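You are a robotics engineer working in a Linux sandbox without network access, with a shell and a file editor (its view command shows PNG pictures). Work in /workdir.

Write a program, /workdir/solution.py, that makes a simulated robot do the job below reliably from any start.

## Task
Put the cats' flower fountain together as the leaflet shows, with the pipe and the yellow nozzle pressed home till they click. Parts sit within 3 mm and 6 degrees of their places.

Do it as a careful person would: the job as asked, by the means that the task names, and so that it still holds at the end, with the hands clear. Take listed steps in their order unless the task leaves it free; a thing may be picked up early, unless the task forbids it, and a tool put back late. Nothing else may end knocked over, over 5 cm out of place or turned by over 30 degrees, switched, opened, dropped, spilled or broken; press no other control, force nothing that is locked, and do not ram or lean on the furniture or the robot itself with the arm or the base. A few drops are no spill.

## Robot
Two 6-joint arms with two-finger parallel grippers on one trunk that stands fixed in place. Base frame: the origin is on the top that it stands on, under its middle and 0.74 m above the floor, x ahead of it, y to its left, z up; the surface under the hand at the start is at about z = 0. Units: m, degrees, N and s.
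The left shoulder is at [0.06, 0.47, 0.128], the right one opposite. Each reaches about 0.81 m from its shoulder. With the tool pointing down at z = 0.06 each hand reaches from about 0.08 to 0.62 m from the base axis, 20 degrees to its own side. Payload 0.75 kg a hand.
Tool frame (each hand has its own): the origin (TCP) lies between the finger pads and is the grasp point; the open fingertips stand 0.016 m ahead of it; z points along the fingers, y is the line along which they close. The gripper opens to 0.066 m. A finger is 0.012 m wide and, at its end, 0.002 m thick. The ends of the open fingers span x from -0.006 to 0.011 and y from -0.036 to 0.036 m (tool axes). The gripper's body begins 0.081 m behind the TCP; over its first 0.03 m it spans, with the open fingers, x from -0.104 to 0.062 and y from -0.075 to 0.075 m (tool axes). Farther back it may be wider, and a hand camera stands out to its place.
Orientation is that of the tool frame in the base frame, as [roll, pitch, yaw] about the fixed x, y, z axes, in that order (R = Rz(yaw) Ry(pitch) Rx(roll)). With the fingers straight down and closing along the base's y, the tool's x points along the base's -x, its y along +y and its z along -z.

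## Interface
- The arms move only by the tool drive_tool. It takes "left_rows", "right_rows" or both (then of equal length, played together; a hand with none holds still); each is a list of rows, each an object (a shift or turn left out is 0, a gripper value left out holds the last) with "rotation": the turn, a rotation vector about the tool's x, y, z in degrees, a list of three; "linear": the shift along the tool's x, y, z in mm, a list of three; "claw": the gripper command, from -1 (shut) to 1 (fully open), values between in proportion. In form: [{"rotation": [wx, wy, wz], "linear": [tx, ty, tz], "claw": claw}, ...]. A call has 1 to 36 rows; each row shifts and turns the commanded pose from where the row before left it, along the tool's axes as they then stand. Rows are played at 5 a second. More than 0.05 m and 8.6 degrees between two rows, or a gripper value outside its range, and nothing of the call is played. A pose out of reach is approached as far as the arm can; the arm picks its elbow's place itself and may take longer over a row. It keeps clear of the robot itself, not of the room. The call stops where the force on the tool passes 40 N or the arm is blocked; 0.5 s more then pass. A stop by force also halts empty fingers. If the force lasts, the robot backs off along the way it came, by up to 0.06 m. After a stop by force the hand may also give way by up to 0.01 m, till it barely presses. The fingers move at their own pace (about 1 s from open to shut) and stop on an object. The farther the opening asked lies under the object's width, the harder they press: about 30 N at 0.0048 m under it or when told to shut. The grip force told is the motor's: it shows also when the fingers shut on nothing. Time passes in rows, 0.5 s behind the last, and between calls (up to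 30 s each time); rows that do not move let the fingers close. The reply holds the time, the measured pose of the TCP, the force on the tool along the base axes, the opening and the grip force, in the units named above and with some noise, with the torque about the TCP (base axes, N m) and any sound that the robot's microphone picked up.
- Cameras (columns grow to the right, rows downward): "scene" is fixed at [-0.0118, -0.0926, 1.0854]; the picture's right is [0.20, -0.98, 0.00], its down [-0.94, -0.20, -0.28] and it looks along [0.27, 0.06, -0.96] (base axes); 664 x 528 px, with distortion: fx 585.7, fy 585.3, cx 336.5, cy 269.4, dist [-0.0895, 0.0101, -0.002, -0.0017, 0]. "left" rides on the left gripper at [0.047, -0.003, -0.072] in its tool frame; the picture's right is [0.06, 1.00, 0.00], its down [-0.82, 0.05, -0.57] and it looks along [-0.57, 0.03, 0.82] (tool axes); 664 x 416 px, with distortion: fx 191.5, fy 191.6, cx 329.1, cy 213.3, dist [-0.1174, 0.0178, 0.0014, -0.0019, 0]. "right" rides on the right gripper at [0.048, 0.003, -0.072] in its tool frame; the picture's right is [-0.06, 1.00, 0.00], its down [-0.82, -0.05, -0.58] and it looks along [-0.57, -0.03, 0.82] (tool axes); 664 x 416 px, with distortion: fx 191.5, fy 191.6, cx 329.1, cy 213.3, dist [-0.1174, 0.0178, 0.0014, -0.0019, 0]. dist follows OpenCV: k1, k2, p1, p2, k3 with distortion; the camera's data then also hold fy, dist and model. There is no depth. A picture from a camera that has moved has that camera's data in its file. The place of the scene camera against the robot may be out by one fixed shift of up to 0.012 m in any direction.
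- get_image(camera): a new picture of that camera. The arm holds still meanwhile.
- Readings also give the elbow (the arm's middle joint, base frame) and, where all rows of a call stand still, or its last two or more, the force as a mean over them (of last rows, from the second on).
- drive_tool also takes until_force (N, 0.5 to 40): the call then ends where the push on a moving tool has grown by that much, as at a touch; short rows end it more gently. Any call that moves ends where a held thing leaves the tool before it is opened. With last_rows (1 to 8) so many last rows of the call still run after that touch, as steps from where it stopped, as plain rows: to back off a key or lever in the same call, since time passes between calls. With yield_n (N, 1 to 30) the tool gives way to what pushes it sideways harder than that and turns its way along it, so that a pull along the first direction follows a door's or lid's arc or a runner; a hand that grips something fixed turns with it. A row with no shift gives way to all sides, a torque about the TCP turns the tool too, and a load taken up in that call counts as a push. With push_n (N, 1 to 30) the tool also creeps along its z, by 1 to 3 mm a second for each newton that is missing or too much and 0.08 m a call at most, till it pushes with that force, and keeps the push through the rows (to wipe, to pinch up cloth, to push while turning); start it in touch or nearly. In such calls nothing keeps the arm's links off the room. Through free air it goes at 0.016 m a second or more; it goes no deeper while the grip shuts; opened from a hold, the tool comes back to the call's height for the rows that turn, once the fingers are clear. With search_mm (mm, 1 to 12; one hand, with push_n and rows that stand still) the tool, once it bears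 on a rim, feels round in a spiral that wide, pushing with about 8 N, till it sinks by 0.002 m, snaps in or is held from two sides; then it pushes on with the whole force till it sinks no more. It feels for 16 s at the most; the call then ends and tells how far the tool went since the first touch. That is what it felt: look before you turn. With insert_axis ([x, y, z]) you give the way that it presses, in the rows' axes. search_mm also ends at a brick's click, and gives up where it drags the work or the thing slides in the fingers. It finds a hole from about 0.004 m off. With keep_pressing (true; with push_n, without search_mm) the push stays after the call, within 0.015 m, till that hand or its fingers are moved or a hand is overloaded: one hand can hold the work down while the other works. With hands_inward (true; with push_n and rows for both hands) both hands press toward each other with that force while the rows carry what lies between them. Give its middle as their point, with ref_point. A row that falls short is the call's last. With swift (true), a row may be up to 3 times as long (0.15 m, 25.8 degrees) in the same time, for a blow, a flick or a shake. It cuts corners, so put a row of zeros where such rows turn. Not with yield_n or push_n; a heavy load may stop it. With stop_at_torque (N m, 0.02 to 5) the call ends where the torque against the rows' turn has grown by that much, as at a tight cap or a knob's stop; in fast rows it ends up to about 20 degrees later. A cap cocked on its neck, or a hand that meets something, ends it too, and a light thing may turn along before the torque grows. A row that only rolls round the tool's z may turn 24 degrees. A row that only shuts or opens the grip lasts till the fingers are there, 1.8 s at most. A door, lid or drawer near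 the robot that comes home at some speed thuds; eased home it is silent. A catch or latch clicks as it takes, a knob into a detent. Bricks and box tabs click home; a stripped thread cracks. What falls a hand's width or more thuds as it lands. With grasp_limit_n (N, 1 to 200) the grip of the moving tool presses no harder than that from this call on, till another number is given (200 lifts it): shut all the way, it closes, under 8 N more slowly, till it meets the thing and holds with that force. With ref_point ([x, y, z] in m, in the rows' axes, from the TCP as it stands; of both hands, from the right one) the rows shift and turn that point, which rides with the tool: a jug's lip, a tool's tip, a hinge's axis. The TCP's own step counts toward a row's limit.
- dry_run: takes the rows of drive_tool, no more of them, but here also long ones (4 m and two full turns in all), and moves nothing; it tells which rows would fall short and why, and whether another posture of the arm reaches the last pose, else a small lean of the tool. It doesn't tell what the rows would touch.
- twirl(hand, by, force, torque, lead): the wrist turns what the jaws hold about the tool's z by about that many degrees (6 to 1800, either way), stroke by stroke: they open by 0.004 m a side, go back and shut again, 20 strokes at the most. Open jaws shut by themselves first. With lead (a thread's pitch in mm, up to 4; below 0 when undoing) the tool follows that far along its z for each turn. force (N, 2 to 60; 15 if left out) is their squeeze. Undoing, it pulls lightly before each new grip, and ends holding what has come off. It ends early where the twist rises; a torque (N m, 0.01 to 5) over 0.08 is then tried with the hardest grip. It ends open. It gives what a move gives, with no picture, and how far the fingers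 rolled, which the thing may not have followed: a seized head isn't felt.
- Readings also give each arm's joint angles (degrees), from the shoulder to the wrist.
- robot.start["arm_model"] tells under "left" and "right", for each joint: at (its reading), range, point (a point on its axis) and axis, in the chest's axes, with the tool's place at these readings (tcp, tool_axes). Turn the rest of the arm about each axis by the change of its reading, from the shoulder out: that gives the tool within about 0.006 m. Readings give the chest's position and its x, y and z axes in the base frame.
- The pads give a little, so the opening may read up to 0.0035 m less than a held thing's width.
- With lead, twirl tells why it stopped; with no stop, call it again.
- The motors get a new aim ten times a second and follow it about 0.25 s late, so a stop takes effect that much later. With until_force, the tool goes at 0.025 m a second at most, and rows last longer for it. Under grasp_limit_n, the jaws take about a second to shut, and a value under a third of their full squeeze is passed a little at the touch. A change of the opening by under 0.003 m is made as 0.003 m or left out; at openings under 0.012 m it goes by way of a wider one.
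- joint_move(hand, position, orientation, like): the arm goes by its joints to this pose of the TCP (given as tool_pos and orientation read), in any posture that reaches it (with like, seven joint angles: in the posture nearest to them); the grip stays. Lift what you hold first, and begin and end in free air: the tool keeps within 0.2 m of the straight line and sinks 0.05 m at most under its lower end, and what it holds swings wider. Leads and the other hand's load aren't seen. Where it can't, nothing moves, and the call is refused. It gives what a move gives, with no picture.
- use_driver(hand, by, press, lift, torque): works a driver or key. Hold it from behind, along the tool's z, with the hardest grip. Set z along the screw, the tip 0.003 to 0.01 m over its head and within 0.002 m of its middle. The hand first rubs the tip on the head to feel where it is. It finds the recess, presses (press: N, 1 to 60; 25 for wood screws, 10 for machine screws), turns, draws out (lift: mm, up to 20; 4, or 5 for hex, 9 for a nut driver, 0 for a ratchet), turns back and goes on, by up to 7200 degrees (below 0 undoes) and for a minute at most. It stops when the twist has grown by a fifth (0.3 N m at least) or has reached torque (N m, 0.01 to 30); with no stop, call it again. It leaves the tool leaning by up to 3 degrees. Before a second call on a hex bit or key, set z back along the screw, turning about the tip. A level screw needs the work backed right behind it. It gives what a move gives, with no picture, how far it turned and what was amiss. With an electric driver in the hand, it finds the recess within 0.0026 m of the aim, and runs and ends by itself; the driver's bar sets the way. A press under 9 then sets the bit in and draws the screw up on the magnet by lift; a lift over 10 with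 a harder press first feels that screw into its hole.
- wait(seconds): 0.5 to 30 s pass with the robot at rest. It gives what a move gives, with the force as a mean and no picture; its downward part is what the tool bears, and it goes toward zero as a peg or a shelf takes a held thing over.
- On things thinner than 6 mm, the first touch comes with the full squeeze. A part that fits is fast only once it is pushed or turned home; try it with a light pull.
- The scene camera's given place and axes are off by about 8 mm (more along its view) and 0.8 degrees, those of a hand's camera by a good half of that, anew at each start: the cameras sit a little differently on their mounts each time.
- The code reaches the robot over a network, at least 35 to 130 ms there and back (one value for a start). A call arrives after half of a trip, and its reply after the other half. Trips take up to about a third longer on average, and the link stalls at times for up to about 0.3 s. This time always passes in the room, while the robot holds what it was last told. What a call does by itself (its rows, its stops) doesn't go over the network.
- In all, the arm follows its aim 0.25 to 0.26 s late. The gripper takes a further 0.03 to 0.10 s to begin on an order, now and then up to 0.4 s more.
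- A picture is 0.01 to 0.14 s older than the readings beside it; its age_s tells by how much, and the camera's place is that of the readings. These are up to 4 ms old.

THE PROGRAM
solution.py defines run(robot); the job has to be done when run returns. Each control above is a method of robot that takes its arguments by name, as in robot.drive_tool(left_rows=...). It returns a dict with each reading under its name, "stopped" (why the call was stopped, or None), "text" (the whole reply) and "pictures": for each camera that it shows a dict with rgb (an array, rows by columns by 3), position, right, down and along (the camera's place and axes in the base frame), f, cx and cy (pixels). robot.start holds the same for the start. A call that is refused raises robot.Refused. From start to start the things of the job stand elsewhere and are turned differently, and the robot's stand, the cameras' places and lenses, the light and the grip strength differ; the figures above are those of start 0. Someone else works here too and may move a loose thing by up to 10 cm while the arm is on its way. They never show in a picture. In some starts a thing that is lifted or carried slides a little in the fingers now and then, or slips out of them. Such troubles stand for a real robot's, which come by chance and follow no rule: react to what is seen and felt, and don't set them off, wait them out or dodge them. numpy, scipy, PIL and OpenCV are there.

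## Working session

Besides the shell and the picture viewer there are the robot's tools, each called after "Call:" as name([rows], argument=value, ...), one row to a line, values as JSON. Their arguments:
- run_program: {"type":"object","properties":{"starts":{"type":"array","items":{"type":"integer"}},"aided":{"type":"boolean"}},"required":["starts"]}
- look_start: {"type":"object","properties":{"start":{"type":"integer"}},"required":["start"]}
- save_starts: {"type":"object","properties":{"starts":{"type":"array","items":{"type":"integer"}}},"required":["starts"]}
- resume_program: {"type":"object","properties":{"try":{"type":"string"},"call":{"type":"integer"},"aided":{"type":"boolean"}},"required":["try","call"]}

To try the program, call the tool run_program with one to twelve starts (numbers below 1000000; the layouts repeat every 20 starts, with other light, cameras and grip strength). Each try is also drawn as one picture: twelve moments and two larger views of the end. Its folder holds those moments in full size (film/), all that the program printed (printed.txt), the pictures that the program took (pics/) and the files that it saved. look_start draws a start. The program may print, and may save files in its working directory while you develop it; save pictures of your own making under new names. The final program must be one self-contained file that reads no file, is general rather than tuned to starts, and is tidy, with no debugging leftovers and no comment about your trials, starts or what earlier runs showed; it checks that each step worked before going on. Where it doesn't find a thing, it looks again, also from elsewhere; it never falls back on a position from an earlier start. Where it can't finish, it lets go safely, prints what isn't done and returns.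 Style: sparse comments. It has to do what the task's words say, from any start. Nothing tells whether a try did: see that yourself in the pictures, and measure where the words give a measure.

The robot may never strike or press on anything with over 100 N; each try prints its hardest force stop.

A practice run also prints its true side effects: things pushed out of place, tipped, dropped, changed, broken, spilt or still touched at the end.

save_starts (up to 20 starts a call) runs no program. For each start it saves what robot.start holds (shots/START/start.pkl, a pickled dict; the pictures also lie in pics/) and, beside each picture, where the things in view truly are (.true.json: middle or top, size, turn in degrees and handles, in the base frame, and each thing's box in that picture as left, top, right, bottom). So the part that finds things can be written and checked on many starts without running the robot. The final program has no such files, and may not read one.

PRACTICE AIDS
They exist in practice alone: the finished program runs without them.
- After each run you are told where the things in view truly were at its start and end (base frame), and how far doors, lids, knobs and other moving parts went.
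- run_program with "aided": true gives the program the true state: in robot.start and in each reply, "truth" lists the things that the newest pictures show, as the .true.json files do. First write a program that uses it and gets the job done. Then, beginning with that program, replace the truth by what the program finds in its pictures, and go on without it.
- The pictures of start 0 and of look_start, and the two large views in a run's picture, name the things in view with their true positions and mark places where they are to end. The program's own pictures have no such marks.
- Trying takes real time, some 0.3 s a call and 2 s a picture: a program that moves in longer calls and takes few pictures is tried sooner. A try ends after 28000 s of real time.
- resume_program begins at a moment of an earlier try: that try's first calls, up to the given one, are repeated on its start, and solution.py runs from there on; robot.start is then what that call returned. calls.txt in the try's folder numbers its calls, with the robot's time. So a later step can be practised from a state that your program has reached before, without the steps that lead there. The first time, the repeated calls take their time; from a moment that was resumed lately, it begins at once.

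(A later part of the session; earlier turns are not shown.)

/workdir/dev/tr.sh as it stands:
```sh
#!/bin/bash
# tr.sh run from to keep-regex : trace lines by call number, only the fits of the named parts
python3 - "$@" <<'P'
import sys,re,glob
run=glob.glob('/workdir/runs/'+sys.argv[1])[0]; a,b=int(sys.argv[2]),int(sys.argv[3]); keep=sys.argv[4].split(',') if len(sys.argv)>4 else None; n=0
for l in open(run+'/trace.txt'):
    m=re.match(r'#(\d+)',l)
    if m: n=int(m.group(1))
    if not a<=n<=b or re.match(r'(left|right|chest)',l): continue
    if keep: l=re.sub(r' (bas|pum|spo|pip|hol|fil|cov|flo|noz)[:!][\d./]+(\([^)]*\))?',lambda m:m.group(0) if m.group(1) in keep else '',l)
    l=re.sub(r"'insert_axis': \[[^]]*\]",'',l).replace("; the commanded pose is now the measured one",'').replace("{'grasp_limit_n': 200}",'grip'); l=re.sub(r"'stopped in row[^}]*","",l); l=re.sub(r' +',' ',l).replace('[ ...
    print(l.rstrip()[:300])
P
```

Call:
run_program(starts=[162,163,164,165,166,167,168,169,170,171], aided=true)

```text
start 162: the program ran to its end; ended at 2497 s after 1001 calls; force stops 0; side effects: none; picture: runs/024_start162/film.png
truly, at the start (base frame, m): fountain basin middle [0.356, -0.048, 0.043], turned -6.0 degrees; fountain pump middle [0.227, 0.331, 0.026], turned -78.0 degrees; intake sponge middle [0.241, 0.266, 0.02], turned -78.0 degrees; filter holder middle [0.407, -0.38, 0.019], turned -91.0 degrees; carbon filter middle [0.276, -0.309, 0.017], turned -1.0 degrees; carbon filter middle [0.272, -0.445, 0.017], turned -1.0 degrees; fountain cover middle [0.37, 0.297, 0.019], turned -78.0 degrees; fountain flower middle [0.272, 0.143, 0.014], turned -78.0 degrees; riser pipe middle [0.253, 0.207, 0.054], turned -78.0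 degrees; yellow nozzle middle [0.372, 0.154, 0.014], turned -78.0 degrees; flower fountain tray middle [0.329, 0.259, 0.013], turned -78.0 degrees; flower fountain leaflet middle [0.625, -0.04, 0.133], turned -90.0 degrees; flower fountain tray middle [0.362, -0.379, 0.008], turned -91.0 degrees
truly, at the end (base frame, m): fountain basin middle [0.356, -0.048, 0.043], turned -6.0 degrees; fountain pump middle [0.365, -0.049, 0.027], turned -6.0 degrees; intake sponge middle [0.402, -0.052, 0.021], turned -6.0 degrees; filter holder middle [0.407, -0.38, 0.019], turned -91.0 degrees; carbon filter middle [0.276, -0.309, 0.017], turned -1.0 degrees; carbon filter middle [0.272, -0.445, 0.017], turned -1.0 degrees; fountain cover middle [0.37, 0.297, 0.019], turned -78.0 degrees; fountain flower middle [0.272, 0.143, 0.014], turned -78.0 degrees; riser pipe middle [0.357, -0.048, 0.086], turned 113.0 degrees; yellow nozzle middle [0.372, 0.154, 0.014], turned -78.0 degrees; green shorts middle [0.365, 0.562, 0.036], its own corners (two of the hem, then the upper outer ends) [[0.404, 0.61, 0.005], [0.294, 0.59, 0.005], [0.277, 0.613, 0.03], [0.407, 0.653, 0.009]], the middle of its top edge [0.279, 0.57, 0.049], 19% lying open; flower fountain tray middle [0.362, -0.379, 0.008], turned -91.0 degrees; clothes basket middle [0.355, 0.56, 0.043], turned -90.0 degrees; flower fountain tray middle [0.329, 0.259, 0.013], turned -78.0 degrees
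Trouble with the pump: the pump has slipped out of the fingers.
Trouble with the sponge: the sponge has slipped out of the fingers.
Trouble with the pipe: the left arm was stopped: the held thing left the tool.
Trouble with the pipe: the pipe is not where it was.
Trouble with the pipe: the pipe is nowhere to be seen.
Trouble with the pipe: the pipe is nowhere to be seen.
Trouble with the pipe: no hand can take the pipe to its place.
Trouble with the pipe: no hand can take the pipe to its place.
Trouble with the pipe: no hand can take the pipe to its place.
Trouble with the pipe: no hand can take the pipe to its place.
Trouble with the pipe: the pipe is not where it was.
Trouble with the pipe: the pipe is not where it was.
Trouble with the pipe: the pipe is nowhere to be seen.
Trouble with the pipe: the pipe is not where it was.
Trouble with the pipe: no hand can take the pipe to its place.
Trouble with the pipe: no hand can take the pipe to its place.
Trouble with the pipe: no hand can take the pipe to its place.
Stopped: the pipe would not go into its place. Not in place: pipe, holder, filter, filter, cover, flower, nozzle
calls 1001 t 2496.8 cpu 697

start 163: the program ran to its end; ended at 1005 s after 574 calls; force stops 0; side effects: none; picture: runs/024_start163/film.png
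truly, at the start (base frame, m): fountain basin middle [0.314, -0.039, 0.043], turned -6.0 degrees; fountain pump middle [0.276, 0.359, 0.026], turned -91.0 degrees; intake sponge middle [0.275, 0.292, 0.02], turned -91.0 degrees; filter holder middle [0.393, -0.375, 0.019], turned -92.0 degrees; carbon filter middle [0.262, -0.302, 0.017], turned -2.0 degrees; carbon filter middle [0.258, -0.438, 0.017], turned -2.0 degrees; fountain cover middle [0.409, 0.293, 0.019], turned -91.0 degrees; fountain flower middle [0.279, 0.165, 0.014], turned -91.0 degrees; riser pipe middle [0.275, 0.232, 0.054], turned -91.0 degrees; yellow nozzle middle [0.379, 0.154, 0.014], turned -91.0 degrees; flower fountain tray middle [0.36, 0.266, 0.013], turned -91.0 degrees; green shorts middle [0.365, 0.562, 0.036], its own corners (two of the hem, then the upper outer ends) [[0.404, 0.61, 0.005], [0.294, 0.59, 0.005], [0.277, 0.613, 0.03], [0.407, 0.653, 0.009]], the middle of its top edge [0.279, 0.57, 0.049], 19% lying open; flower fountain leaflet middle [0.626, -0.057, 0.133], turned -90.0 degrees; clothes basket middle [0.355, 0.56, 0.043], turned -90.0 degrees; flower fountain tray middle [0.348, -0.373, 0.008], turned -92.0 degrees
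truly, at the end (base frame, m): fountain basin middle [0.314, -0.039, 0.043], turned -6.0 degrees; filter holder middle [0.315, -0.038, 0.068], turned -6.0 degrees; carbon filter middle [0.259, -0.032, 0.07], turned -6.0 degrees; fountain cover middle [0.314, -0.039, 0.093], turned 174.0 degrees; fountain flower middle [0.314, -0.039, 0.116], turned 115.0 degrees; yellow nozzle middle [0.315, -0.04, 0.135], turned -60.0 degrees; flower fountain tray middle [0.348, -0.373, 0.008], turned -92.0 degrees; green shorts middle [0.365, 0.562, 0.036], its own corners (two of the hem, then the upper outer ends) [[0.404, 0.61, 0.005], [0.294, 0.59, 0.005], [0.277, 0.613, 0.03], [0.407, 0.653, 0.009]], the middle of its top edge [0.279, 0.57, 0.049], 19% lying open; clothes basket middle [0.355, 0.56, 0.043], turned -90.0 degrees; flower fountain tray middle [0.364, 0.264, 0.013], turned -91.0 degrees
Trouble with the pump: the pump has slipped out of the fingers.
Trouble with the pipe: the pipe has slipped out of the fingers.
Trouble with the cover: the cover has slipped out of the fingers.
Trouble with the nozzle: the nozzle has slipped out of the fingers.
The fountain is put together.
calls 574 t 1004.5 cpu 161

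start 164: the program ran to its end; ended at 1122 s after 624 calls; force stops 0; side effects: none; picture: runs/024_start164/film.png
truly, at the start (base frame, m): fountain basin middle [0.324, -0.11, 0.043], turned 88.0 degrees; fountain pump middle [0.263, 0.293, 0.026], turned -91.0 degrees; intake sponge middle [0.262, 0.226, 0.02], turned -91.0 degrees; filter holder middle [0.41, -0.386, 0.019], turned -89.0 degrees; carbon filter middle [0.275, -0.321, 0.017], turned 1.0 degrees; carbon filter middle [0.279, -0.457, 0.017], turned 1.0 degrees; fountain cover middle [0.395, 0.226, 0.019], turned -91.0 degrees; fountain flower middle [0.265, 0.099, 0.014], turned -91.0 degrees; riser pipe middle [0.261, 0.166, 0.054], turned -91.0 degrees; yellow nozzle middle [0.365, 0.087, 0.014], turned -91.0 degrees; flower fountain tray middle [0.346, 0.199, 0.013], turned -91.0 degrees; flower fountain leaflet middle [0.625, -0.09, 0.133], turned -90.0 degrees; flower fountain tray middle [0.365, -0.387, 0.008], turned -89.0 degrees; green shorts middle [0.365, 0.512, 0.036], its own corners (two of the hem, then the upper outer ends) [[0.404, 0.56, 0.005], [0.294, 0.54, 0.005], [0.277, 0.563, 0.03], [0.407, 0.603, 0.009]], the middle of its top edge [0.279, 0.52, 0.049], 19% lying open; clothes basket middle [0.355, 0.51, 0.043], turned -90.0 degrees
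truly, at the end (base frame, m): fountain basin middle [0.325, -0.11, 0.043], turned 88.0 degrees; filter holder middle [0.324, -0.111, 0.068], turned -92.0 degrees; carbon filter middle [0.326, -0.055, 0.07], turned 88.0 degrees; fountain cover middle [0.324, -0.111, 0.093], turned -92.0 degrees; fountain flower middle [0.324, -0.111, 0.116], turned -150.0 degrees; yellow nozzle middle [0.324, -0.111, 0.135], turned -12.0 degrees; green shorts middle [0.365, 0.512, 0.036], its own corners (two of the hem, then the upper outer ends) [[0.404, 0.56, 0.005], [0.294, 0.54, 0.005], [0.277, 0.563, 0.03], [0.407, 0.603, 0.009]], the middle of its top edge [0.279, 0.52, 0.049], 19% lying open; clothes basket middle [0.355, 0.51, 0.043], turned -90.0 degrees; flower fountain tray middle [0.365, -0.387, 0.008], turned -89.0 degrees; flower fountain tray middle [0.347, 0.199, 0.013], turned -91.0 degrees
Trouble with the pump: the pump has slipped out of the fingers.
Trouble with the sponge: the sponge has slipped out of the fingers.
Trouble with the pipe: the pipe has slipped out of the fingers.
Trouble with the filter: the filter is not where it was.
Trouble with the flower: the flower has slipped out of the fingers.
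The fountain is put together.
calls 624 t 1121.8 cpu 215

start 165: the program ran to its end; ended at 2213 s after 1434 calls; force stops 0; side effects: none; picture: runs/024_start165/film.png
truly, at the start (base frame, m): fountain basin middle [0.319, -0.053, 0.043], turned 92.0 degrees; fountain pump middle [0.27, 0.307, 0.026], turned -90.0 degrees; intake sponge middle [0.27, 0.24, 0.02], turned -90.0 degrees; filter holder middle [0.39, -0.356, 0.019], turned -95.0 degrees; carbon filter middle [0.263, -0.277, 0.017], turned -5.0 degrees; carbon filter middle [0.252, -0.413, 0.017], turned -5.0 degrees; fountain cover middle [0.403, 0.243, 0.019], turned -90.0 degrees; fountain flower middle [0.275, 0.113, 0.014], turned -90.0 degrees; riser pipe middle [0.27, 0.18, 0.054], turned -90.0 degrees; yellow nozzle middle [0.375, 0.103, 0.014], turned -90.0 degrees; flower fountain tray middle [0.355, 0.215, 0.013], turned -90.0 degrees; flower fountain leaflet middle [0.623, -0.071, 0.133], turned -90.0 degrees; flower fountain tray middle [0.345, -0.352, 0.008], turned -95.0 degrees; green shorts middle [0.365, 0.512, 0.036], its own corners (two of the hem, then the upper outer ends) [[0.404, 0.56, 0.005], [0.294, 0.54, 0.005], [0.277, 0.563, 0.03], [0.407, 0.603, 0.009]], the middle of its top edge [0.279, 0.52, 0.049], 19% lying open; clothes basket middle [0.355, 0.51, 0.043], turned -90.0 degrees
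truly, at the end (base frame, m): fountain basin middle [0.319, -0.053, 0.043], turned 92.0 degrees; carbon filter middle [0.318, 0.004, 0.07], turned -88.0 degrees; carbon filter middle [0.322, -0.109, 0.07], turned 92.0 degrees; fountain cover middle [0.32, -0.053, 0.093], turned -88.0 degrees; fountain flower middle [0.32, -0.053, 0.116], turned -86.0 degrees; riser pipe middle [0.319, -0.053, 0.085], turned 153.0 degrees; yellow nozzle middle [0.375, 0.103, 0.014], turned -90.0 degrees; green shorts middle [0.365, 0.512, 0.036], its own corners (two of the hem, then the upper outer ends) [[0.404, 0.56, 0.005], [0.294, 0.54, 0.005], [0.277, 0.563, 0.03], [0.407, 0.603, 0.009]], the middle of its top edge [0.279, 0.52, 0.049], 19% lying open; clothes basket middle [0.355, 0.51, 0.043], turned -90.0 degrees; flower fountain tray middle [0.345, -0.352, 0.008], turned -95.0 degrees; flower fountain tray middle [0.355, 0.215, 0.013], turned -90.0 degrees
Trouble with the sponge: the sponge has slipped out of the fingers.
Trouble with the pipe: the pipe has slipped out of the fingers.
Trouble with the pipe: no hand can take the pipe to its place.
Trouble with the flower: the flower has slipped out of the fingers.
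Stopped: the flower would not go into its place. Not in place: flower, nozzle
calls 1434 t 2213.0 cpu 318

start 166: the program ran to its end; ended at 976 s after 588 calls; force stops 0; side effects: none; picture: runs/024_start166/film.png
truly, at the start (base frame, m): fountain basin middle [0.288, 0.061, 0.043], turned -99.0 degrees; fountain pump middle [0.265, 0.463, 0.026], turned -91.0 degrees; intake sponge middle [0.263, 0.396, 0.02], turned -91.0 degrees; filter holder middle [0.396, -0.271, 0.019], turned -86.0 degrees; carbon filter middle [0.258, -0.212, 0.017], turned 4.0 degrees; carbon filter middle [0.267, -0.348, 0.017], turned 4.0 degrees; fountain cover middle [0.396, 0.396, 0.019], turned -91.0 degrees; fountain flower middle [0.265, 0.269, 0.014], turned -91.0 degrees; riser pipe middle [0.262, 0.336, 0.054], turned -91.0 degrees; yellow nozzle middle [0.365, 0.257, 0.014], turned -91.0 degrees; flower fountain tray middle [0.351, -0.274, 0.008], turned -86.0 degrees; flower fountain tray middle [0.347, 0.369, 0.013], turned -91.0 degrees; green shorts middle [0.364, 0.662, 0.036], its own corners (two of the hem, then the upper outer ends) [[0.404, 0.71, 0.005], [0.294, 0.691, 0.005], [0.277, 0.713, 0.03], [0.407, 0.753, 0.009]], the middle of its top edge [0.279, 0.67, 0.049], 19% lying open; clothes basket middle [0.355, 0.66, 0.043], turned -90.0 degrees
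truly, at the end (base frame, m): fountain basin middle [0.288, 0.061, 0.043], turned -99.0 degrees; filter holder middle [0.288, 0.062, 0.068], turned -99.0 degrees; carbon filter middle [0.281, 0.007, 0.07], turned 81.0 degrees; carbon filter middle [0.298, 0.118, 0.07], turned -99.0 degrees; fountain cover middle [0.288, 0.062, 0.093], turned -99.0 degrees; fountain flower middle [0.288, 0.062, 0.116], turned -99.0 degrees; yellow nozzle middle [0.288, 0.062, 0.136], turned -95.0 degrees; flower fountain tray middle [0.347, 0.369, 0.013], turned -91.0 degrees; flower fountain tray middle [0.351, -0.274, 0.008], turned -86.0 degrees; green shorts middle [0.364, 0.662, 0.036], its own corners (two of the hem, then the upper outer ends) [[0.404, 0.71, 0.005], [0.294, 0.691, 0.005], [0.277, 0.713, 0.03], [0.407, 0.753, 0.009]], the middle of its top edge [0.279, 0.67, 0.049], 19% lying open; clothes basket middle [0.355, 0.66, 0.043], turned -90.0 degrees
Trouble with the holder: the holder has slipped out of the fingers.
Trouble with the filter: the filter has slipped out of the fingers.
Trouble with the cover: the cover has slipped out of the fingers.
Trouble with the flower: the flower has slipped out of the fingers.
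Trouble with the nozzle: the nozzle has slipped out of the fingers.
The fountain is put together.
calls 588 t 976.1 cpu 143

start 167: the program ran to its end; ended at 2283 s after 922 calls; force stops 0; side effects: none; picture: runs/024_start167/film.png
truly, at the start (base frame, m): fountain basin middle [0.331, 0.057, 0.043], turned -98.0 degrees; fountain pump middle [0.226, 0.439, 0.026], turned -91.0 degrees; intake sponge middle [0.224, 0.372, 0.02], turned -91.0 degrees; filter holder middle [0.35, -0.269, 0.019], turned -87.0 degrees; carbon filter middle [0.214, -0.208, 0.017], turned 3.0 degrees; carbon filter middle [0.221, -0.344, 0.017], turned 3.0 degrees; fountain cover middle [0.357, 0.372, 0.019], turned -91.0 degrees; fountain flower middle [0.227, 0.245, 0.014], turned -91.0 degrees; riser pipe middle [0.223, 0.312, 0.054], turned -91.0 degrees; yellow nozzle middle [0.326, 0.233, 0.014], turned -91.0 degrees; flower fountain tray middle [0.306, -0.271, 0.008], turned -87.0 degrees; flower fountain tray middle [0.309, 0.345, 0.013], turned -91.0 degrees; green shorts middle [0.314, 0.662, 0.036], its own corners (two of the hem, then the upper outer ends) [[0.354, 0.71, 0.005], [0.244, 0.691, 0.005], [0.227, 0.713, 0.03], [0.357, 0.753, 0.009]], the middle of its top edge [0.229, 0.67, 0.049], 19% lying open; clothes basket middle [0.305, 0.66, 0.043], turned -90.0 degrees
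truly, at the end (base frame, m): fountain basin middle [0.331, 0.057, 0.043], turned -98.0 degrees; fountain pump middle [0.33, 0.049, 0.027], turned -98.0 degrees; intake sponge middle [0.324, 0.011, 0.021], turned -98.0 degrees; filter holder middle [0.35, -0.269, 0.019], turned -87.0 degrees; carbon filter middle [0.214, -0.208, 0.017], turned 3.0 degrees; carbon filter middle [0.221, -0.344, 0.017], turned 3.0 degrees; fountain cover middle [0.358, 0.372, 0.019], turned -91.0 degrees; fountain flower middle [0.227, 0.244, 0.014], turned -91.0 degrees; riser pipe middle [0.365, 0.117, 0.012], turned -118.0 degrees; yellow nozzle middle [0.327, 0.233, 0.014], turned -91.0 degrees; flower fountain tray middle [0.309, 0.345, 0.013], turned -91.0 degrees; flower fountain tray middle [0.306, -0.271, 0.008], turned -87.0 degrees; green shorts middle [0.314, 0.662, 0.036], its own corners (two of the hem, then the upper outer ends) [[0.354, 0.71, 0.005], [0.244, 0.691, 0.005], [0.227, 0.713, 0.03], [0.357, 0.753, 0.009]], the middle of its top edge [0.229, 0.67, 0.049], 19% lying open; clothes basket middle [0.305, 0.66, 0.043], turned -90.0 degrees
Trouble with the pump: the pump has slipped out of the fingers.
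Trouble with the pipe: the pipe has slipped out of the fingers.
Trouble with the pipe: the pipe is nowhere to be seen.
Trouble with the pipe: the pipe is nowhere to be seen.
Trouble with the pipe: no hand can take the pipe to its place.
Trouble with the pipe: no hand can take the pipe to its place.
Trouble with the pipe: no hand can take the pipe to its place.
Trouble with the pipe: no hand can take the pipe to its place.
Trouble with the pipe: no hand can take the pipe to its place.
Trouble with the pipe: no hand can take the pipe to its place.
Trouble with the pipe: no hand can take the pipe to its place.
Trouble with the pipe: no hand can take the pipe to its place.
Trouble with the pipe: no hand can take the pipe to its place.
Trouble with the pipe: no hand can take the pipe to its place.
Trouble with the pipe: no hand can take the pipe to its place.
Trouble with the pipe: no hand can take the pipe to its place.
Trouble with the pipe: no hand can take the pipe to its place.
Trouble with the pipe: no hand can take the pipe to its place.
Trouble with the pipe: no hand can take the pipe to its place.
Stopped: the pipe would not go into its place. Not in place: pipe, holder, filter, filter, cover, flower, nozzle
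calls 922 t 2283.2 cpu 638

start 168: the program ran to its end; ended at 2151 s after 1291 calls; force stops 1, the hardest at 40 N; side effects: none; picture: runs/024_start168/film.png
truly, at the start (base frame, m): fountain basin middle [0.372, -0.029, 0.043], turned -1.0 degrees; fountain pump middle [0.27, 0.357, 0.026], turned -90.0 degrees; intake sponge middle [0.27, 0.29, 0.02], turned -90.0 degrees; filter holder middle [0.401, -0.35, 0.019], turned -89.0 degrees; carbon filter middle [0.267, -0.285, 0.017], turned 1.0 degrees; carbon filter middle [0.27, -0.421, 0.017], turned 1.0 degrees; fountain cover middle [0.403, 0.293, 0.019], turned -90.0 degrees; fountain flower middle [0.275, 0.163, 0.014], turned -90.0 degrees; riser pipe middle [0.27, 0.23, 0.054], turned -90.0 degrees; yellow nozzle middle [0.375, 0.153, 0.014], turned -90.0 degrees; flower fountain tray middle [0.355, 0.265, 0.013], turned -90.0 degrees; flower fountain leaflet middle [0.622, 0.005, 0.133], turned -89.0 degrees; green shorts middle [0.364, 0.562, 0.036], its own corners (two of the hem, then the upper outer ends) [[0.404, 0.61, 0.005], [0.294, 0.591, 0.005], [0.277, 0.613, 0.03], [0.407, 0.653, 0.009]], the middle of its top edge [0.279, 0.57, 0.049], 19% lying open; flower fountain tray middle [0.356, -0.351, 0.008], turned -89.0 degrees; clothes basket middle [0.355, 0.56, 0.043], turned -90.0 degrees
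truly, at the end (base frame, m): fountain basin middle [0.372, -0.03, 0.043], turned -1.0 degrees; filter holder middle [0.373, -0.029, 0.068], turned -1.0 degrees; carbon filter middle [0.317, -0.028, 0.07], turned -1.0 degrees; fountain cover middle [0.373, -0.029, 0.093], turned -1.0 degrees; fountain flower middle [0.373, -0.029, 0.116], turned -72.0 degrees; riser pipe middle [0.373, -0.029, 0.085], turned -52.0 degrees; yellow nozzle middle [0.202, -0.078, 0.009], turned -172.0 degrees; green shorts middle [0.364, 0.562, 0.036], its own corners (two of the hem, then the upper outer ends) [[0.404, 0.61, 0.005], [0.294, 0.591, 0.005], [0.277, 0.613, 0.03], [0.407, 0.653, 0.009]], the middle of its top edge [0.279, 0.57, 0.049], 19% lying open; clothes basket middle [0.355, 0.56, 0.043], turned -90.0 degrees; flower fountain tray middle [0.356, -0.351, 0.008], turned -89.0 degrees; flower fountain tray middle [0.355, 0.265, 0.013], turned -90.0 degrees
Trouble with the holder: the holder has slipped out of the fingers.
Trouble with the filter: the filter has slipped out of the fingers.
Trouble with the cover: the cover has slipped out of the fingers.
Trouble with the cover: the cover has slipped out of the fingers.
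Trouble with the nozzle: the nozzle has slipped out of the fingers.
Trouble with the nozzle: the nozzle does not go in.
Trouble with the nozzle: the nozzle does not go in.
Trouble with the nozzle: the nozzle is not where it was.
Trouble with the nozzle: the nozzle is not where it was.
Trouble with the nozzle: the nozzle does not go in.
Trouble with the nozzle: the nozzle does not go in.
Stopped: the nozzle would not go into its place. Not in place: nozzle
calls 1291 t 2151.1 cpu 358

start 169: the program ran to its end; ended at 1112 s after 645 calls; force stops 0; side effects: none; picture: runs/024_start169/film.png
truly, at the start (base frame, m): fountain basin middle [0.292, -0.045, 0.043], turned 38.0 degrees; fountain pump middle [0.28, 0.367, 0.026], turned -94.0 degrees; intake sponge middle [0.275, 0.3, 0.02], turned -94.0 degrees; filter holder middle [0.398, -0.376, 0.019], turned -94.0 degrees; carbon filter middle [0.27, -0.3, 0.017], turned -4.0 degrees; carbon filter middle [0.26, -0.435, 0.017], turned -4.0 degrees; fountain cover middle [0.408, 0.295, 0.019], turned -94.0 degrees; fountain flower middle [0.273, 0.173, 0.014], turned -94.0 degrees; riser pipe middle [0.272, 0.24, 0.054], turned -94.0 degrees; yellow nozzle middle [0.372, 0.157, 0.014], turned -94.0 degrees; flower fountain tray middle [0.359, 0.27, 0.013], turned -94.0 degrees; flower fountain leaflet middle [0.625, -0.04, 0.133], turned -90.0 degrees; green shorts middle [0.365, 0.562, 0.036], its own corners (two of the hem, then the upper outer ends) [[0.404, 0.61, 0.005], [0.294, 0.59, 0.005], [0.277, 0.613, 0.03], [0.407, 0.653, 0.009]], the middle of its top edge [0.279, 0.57, 0.049], 19% lying open; clothes basket middle [0.355, 0.56, 0.043], turned -90.0 degrees; flower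 fountain tray middle [0.353, -0.373, 0.008], turned -94.0 degrees
truly, at the end (base frame, m): fountain basin middle [0.292, -0.045, 0.043], turned 38.0 degrees; filter holder middle [0.292, -0.045, 0.068], turned 39.0 degrees; carbon filter middle [0.335, -0.01, 0.07], turned -141.0 degrees; carbon filter middle [0.248, -0.08, 0.07], turned 39.0 degrees; fountain cover middle [0.292, -0.045, 0.093], turned -142.0 degrees; fountain flower middle [0.292, -0.045, 0.116], turned 99.0 degrees; yellow nozzle middle [0.292, -0.045, 0.135], turned -63.0 degrees; green shorts middle [0.365, 0.562, 0.036], its own corners (two of the hem, then the upper outer ends) [[0.404, 0.61, 0.005], [0.294, 0.59, 0.005], [0.277, 0.613, 0.03], [0.407, 0.653, 0.009]], the middle of its top edge [0.279, 0.57, 0.049], 19% lying open; flower fountain tray middle [0.353, -0.373, 0.008], turned -94.0 degrees; clothes basket middle [0.355, 0.56, 0.043], turned -90.0 degrees; flower fountain tray middle [0.359, 0.27, 0.013], turned -94.0 degrees
Trouble with the pump: the pump is not where it was.
Trouble with the holder: the holder has slipped out of the fingers.
Trouble with the filter: the filter has slipped out of the fingers.
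Trouble with the cover: the cover has slipped out of the fingers.
Trouble with the flower: the flower has slipped out of the fingers.
The fountain is put together.
calls 645 t 1112.0 cpu 172

start 170: the program ran to its end; ended at 968 s after 597 calls; force stops 0; side effects: none; picture: runs/024_start170/film.png
truly, at the start (base frame, m): fountain basin middle [0.304, -0.022, 0.043], turned 84.0 degrees; fountain pump middle [0.27, 0.357, 0.026], turned -90.0 degrees; intake sponge middle [0.27, 0.29, 0.02], turned -90.0 degrees; filter holder middle [0.402, -0.316, 0.019], turned -86.0 degrees; carbon filter middle [0.265, -0.257, 0.017], turned 4.0 degrees; carbon filter middle [0.274, -0.392, 0.017], turned 4.0 degrees; fountain cover middle [0.403, 0.293, 0.019], turned -90.0 degrees; fountain flower middle [0.275, 0.163, 0.014], turned -90.0 degrees; riser pipe middle [0.27, 0.23, 0.054], turned -90.0 degrees; yellow nozzle middle [0.375, 0.153, 0.014], turned -90.0 degrees; flower fountain leaflet middle [0.625, -0.04, 0.133], turned -90.0 degrees; flower fountain tray middle [0.355, 0.265, 0.013], turned -90.0 degrees; flower fountain tray middle [0.357, -0.319, 0.008], turned -86.0 degrees; green shorts middle [0.365, 0.562, 0.036], its own corners (two of the hem, then the upper outer ends) [[0.404, 0.61, 0.005], [0.294, 0.59, 0.005], [0.277, 0.613, 0.03], [0.407, 0.653, 0.009]], the middle of its top edge [0.279, 0.57, 0.049], 19% lying open; clothes basket middle [0.355, 0.56, 0.043], turned -90.0 degrees
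truly, at the end (base frame, m): fountain basin middle [0.304, -0.022, 0.043], turned 84.0 degrees; carbon filter middle [0.298, -0.077, 0.07], turned 84.0 degrees; carbon filter middle [0.31, 0.035, 0.07], turned 84.0 degrees; fountain cover middle [0.304, -0.022, 0.093], turned -96.0 degrees; fountain flower middle [0.304, -0.023, 0.116], turned -37.0 degrees; yellow nozzle middle [0.304, -0.022, 0.135], turned -51.0 degrees; green shorts middle [0.365, 0.562, 0.036], its own corners (two of the hem, then the upper outer ends) [[0.404, 0.61, 0.005], [0.294, 0.59, 0.005], [0.277, 0.613, 0.03], [0.407, 0.653, 0.009]], the middle of its top edge [0.279, 0.57, 0.049], 19% lying open; clothes basket middle [0.355, 0.56, 0.043], turned -90.0 degrees; flower fountain tray middle [0.357, -0.319, 0.008], turned -86.0 degrees; flower fountain tray middle [0.355, 0.265, 0.013], turned -90.0 degrees
Trouble with the holder: the holder has slipped out of the fingers.
Trouble with the holder: the holder is not where it was.
Trouble with the cover: the cover has slipped out of the fingers.
Trouble with the flower: the flower has slipped out of the fingers.
Trouble with the nozzle: the nozzle has slipped out of the fingers.
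The fountain is put together.
calls 597 t 968.1 cpu 131

start 171: the program ran to its end; ended at 830 s after 508 calls; force stops 0; side effects: none; picture: runs/024_start171/film.png
truly, at the start (base frame, m): fountain basin middle [0.378, -0.119, 0.043], turned 95.0 degrees; fountain pump middle [0.247, 0.298, 0.026], turned -85.0 degrees; intake sponge middle [0.253, 0.231, 0.02], turned -85.0 degrees; filter holder middle [0.397, -0.393, 0.019], turned -90.0 degrees; carbon filter middle [0.264, -0.325, 0.017], turned 0.0 degrees; carbon filter middle [0.264, -0.461, 0.017], turned 0.0 degrees; fountain cover middle [0.385, 0.247, 0.019], turned -85.0 degrees; fountain flower middle [0.27, 0.105, 0.014], turned -85.0 degrees; riser pipe middle [0.259, 0.172, 0.054], turned -85.0 degrees; yellow nozzle middle [0.371, 0.105, 0.014], turned -85.0 degrees; flower fountain tray middle [0.34, 0.215, 0.013], turned -85.0 degrees; flower fountain leaflet middle [0.614, -0.14, 0.133], turned -90.0 degrees; flower fountain tray middle [0.352, -0.393, 0.008], turned -90.0 degrees; green shorts middle [0.365, 0.512, 0.036], its own corners (two of the hem, then the upper outer ends) [[0.404, 0.56, 0.005], [0.294, 0.54, 0.005], [0.277, 0.563, 0.03], [0.407, 0.603, 0.009]], the middle of its top edge [0.279, 0.52, 0.049], 19% lying open; clothes basket middle [0.355, 0.51, 0.043], turned -90.0 degrees
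truly, at the end (base frame, m): fountain basin middle [0.378, -0.119, 0.043], turned 95.0 degrees; filter holder middle [0.379, -0.118, 0.068], turned -85.0 degrees; carbon filter middle [0.385, -0.174, 0.07], turned 95.0 degrees; carbon filter middle [0.374, -0.062, 0.07], turned 95.0 degrees; fountain cover middle [0.379, -0.118, 0.093], turned -85.0 degrees; fountain flower middle [0.378, -0.118, 0.116], turned -144.0 degrees; yellow nozzle middle [0.378, -0.118, 0.135], turned -42.0 degrees; green shorts middle [0.365, 0.512, 0.036], its own corners (two of the hem, then the upper outer ends) [[0.404, 0.56, 0.005], [0.294, 0.54, 0.005], [0.277, 0.563, 0.03], [0.407, 0.603, 0.009]], the middle of its top edge [0.279, 0.52, 0.049], 19% lying open; clothes basket middle [0.355, 0.51, 0.043], turned -90.0 degrees; flower fountain tray middle [0.352, -0.393, 0.008], turned -90.0 degrees; flower fountain tray middle [0.34, 0.215, 0.013], turned -85.0 degrees
Trouble with the filter: the filter has slipped out of the fingers.
Trouble with the cover: the cover has slipped out of the fingers.
The fountain is put together.
calls 508 t 829.5 cpu 122
```

```bash
cd /workdir && python3 dev/sum.py 024_start162 | cut -c1-520; n=$(grep -n "== put pipe" runs/024_start162/trace.txt | head -1 | sed 's/.*call //'); dev/tr.sh 024_start162 $n $((n+52)) pip | grep -v "guess\|judge\|^ miss" | cut -c1-150
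```

```text
162: |pum@27 DOWN DROP T46<ump has slipped out of the fingers> |pum@46 RECOVER46 cT..... i |spo@94 DOWN DROP T114<nge has slipped out of the fingers> |spo@114 RECOVER114 cT..... i |pip@163 DROP T180<pped: the held thing left the tool> |pip@180.. i... i UNSEATED233 |pip@233 T240<the pipe is not where it was> |pip@240 RECOVER240 cF cF cF cF cF cF cF T341<the pipe is nowhere to be seen> |pip@341 RECOVER341 cF cF cF cF cF cF T435<the pipe is nowhere to be seen> |pip@435 RECOVER435 cF cT T452<and can take the pipe to it
#180 t363.8 l 5 [250.4 212.0 135.1] F [-0.2 0.0 -0.7] w11.0
== TROUBLE in fetch the left arm was stopped: the held thing left the tool
== TROUBLE in advance the left arm was stopped: the held thing left the tool
== advance pipe call 180
== plan pipe [364.1 -46.2 36.0]/-6 call 180
== put pipe left call 180
#181 t365.3 l 4 [250.0 211.0 164.4] F [0.8 -0.2 -5.1] w11.0
#182 t370.3 r 16 [240.0 -165.6 154.3] F [0.0 -1.8 2.6] w48.5
#183 RIGHT
#184 t374.4 l 15 [356.2 -47.0 166.3] F [-8.2 10.0 -2.9] w11.0
#185 LEFT pip!0.24/55/2.5(19.5 -34.5 49.4 y0.0 t1/55)
#186 RIGHT pip!0.00/11/0.0(19.5 -33.5 49.4 y0.0 t1/54)
#187 t378.0 l 10 [359.1 -42.9 103.3] F [9.9 -16.0 1.3] w11.0
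#188 LEFT pip!0.21/55/1.6(19.7 -33.8 48.9 y0.0 t1/54)
#189 RIGHT pip!0.05/27/0.2(19.7 -33.8 48.9 y0.0 t1/54)
#190 t381.0 l 3 [357.2 -45.1 98.3] F [10.1 -14.4 0.5] w11.0
#191 LEFT pip!0.21/55/1.7(20.6 -32.6 49.5 y0.0 t0/53)
#192 RIGHT pip!0.01/26/0.6(20.6 -32.6 49.5 y0.0 t0/53)
== align pipe left 14.5 call 192
#193 t385.0 l 8 [359.4 -44.0 97.1] F [3.0 -4.9 1.8] w11.0
#194 t387.2 l 8 [357.7 -44.8 97.8] F [-0.1 -0.6 1.2] w11.0
== insert pipe left [left,right] 0 call 194
#195 t388.7 l 5 [357.8 -45.2 93.9] F [4.3 -6.3 2.7] w11.0
#196 t390.1 l 4 [357.5 -44.2 92.5] F [-2.6 5.5 -0.7] w11.0
#197 t391.7 l 5 [357.5 -45.2 92.2] F [1.1 -2.2 3.0] w11.0
#198 t393.6 l 7 [358.2 -44.7 88.4] F [3.0 -3.9 3.2] w11.0
#199 t395.6 l 7 [359.2 -47.2 91.6] F [-2.4 2.5 1.5] w11.0
#200 LEFT pip!0.31/45/1.6(19.5 -31.8 49.8 y0.0 t1/52)
#201 RIGHT
== insert -> False
#202 t398.1 l 5 [359.2 -48.2 101.8] F [0.2 0.4 -4.7] w11.0
#203 LEFT pip!0.22/54/1.9(19.7 -31.8 50.2 y0.0 t1/52)
#204 RIGHT pip!0.00/27/0.0(19.7 -31.8 49.2 y0.0 t1/52)
== align pipe left 14.5 call 204
#205 t402.1 l 8 [357.6 -43.5 95.2] F [-0.1 -2.0 0.7] w11.0
#206 t404.3 l 8 [357.7 -45.4 102.4] F [1.0 -3.7 3.2] w11.0
#207 t406.4 l 8 [357.6 -44.9 100.7] F [1.5 -3.3 3.2] w11.0
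== insert pipe left [left,right] 1 call 207
#208 t408.0 l 5 [357.5 -44.9 99.8] F [1.1 -0.9 2.9] w11.0
#209 t409.8 l 6 [357.9 -45.6 98.2] F [-0.4 2.2 3.5] w11.0
#210 t411.8 l 7 [358.0 -45.5 93.2] F [-3.4 6.1 0.6] w11.0
#211 t413.5 l 6 [358.6 -44.9 91.1] F [-1.5 2.7 1.4] w11.0
#212 t415.3 l 6 [357.9 -45.0 89.1] F [0.3 0.9 2.4] w11.0
#213 t417.3 l 7 [358.6 -46.0 87.3] F [2.4 -4.0 3.7] w11.0
#214 t419.4 l 8 [357.3 -45.1 83.5] F [-2.9 4.2 1.8] w11.0
#215 t421.4 l 7 [358.0 -45.8 82.2] F [-1.0 -0.3 2.6] w11.0
#216 t422.8 l 4 [357.2 -45.1 81.1] F [-3.4 4.5 2.5] w11.0
#217 t424.1 l 4 [356.8 -45.7 80.2] F [6.5 -9.8 8.5] w11.0
#218 t425.5 l 4 [356.8 -45.6 80.1] F [1.8 -5.1 10.4] w11.0
#219 t426.9 l 4 [356.7 -45.7 80.0] F [-0.5 0.3 9.9] w11.0
#220 t428.2 l 4 [356.8 -45.7 80.0] F [5.8 -9.5 17.5] w11.0
#221 t429.6 l 4 [356.8 -45.7 79.9] F [4.2 -6.4 18.2] w11.0
#222 t431.0 l 4 [356.8 -45.6 79.7] F [-0.6 -0.3 20.8] w11.0
#223 t432.3 l 4 [356.4 -45.6 74.4] F [-2.9 1.6 20.1] w10.8
#224 t433.7 l 4 [356.8 -46.2 67.2] F [4.5 -10.1 24.8] w11.6
#225 t435.1 l 4 [354.9 -47.4 68.5] F [-2.7 4.0 -2.8] w11.4
#226 LEFT pip!0.36/37/3.7(30.7 -36.9 17.2 y0.0 t1/88)
#227 RIGHT
== insert -> True
== release left basin call 227
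#228 t437.3 l 4 [352.8 -48.4 69.5] F [-3.6 5.7 -2.2] w11.2
#229 t438.6 l 3 grip [353.7 -49.2 70.2] F [4.0 -7.0 -0.4] w26.2
#230 t440.8 l 8 [353.0 -49.8 99.9] F [0.8 -1.5 -4.7] w26.2
#231 LEFT pip!0.17/64/3.8(64.7 -24.6 59.2 y0.0 t1/90)
#232 t443.6 l 6 [352.4 -49.9 153.8] F [-3.9 5.9 -4.1] w26.2
```

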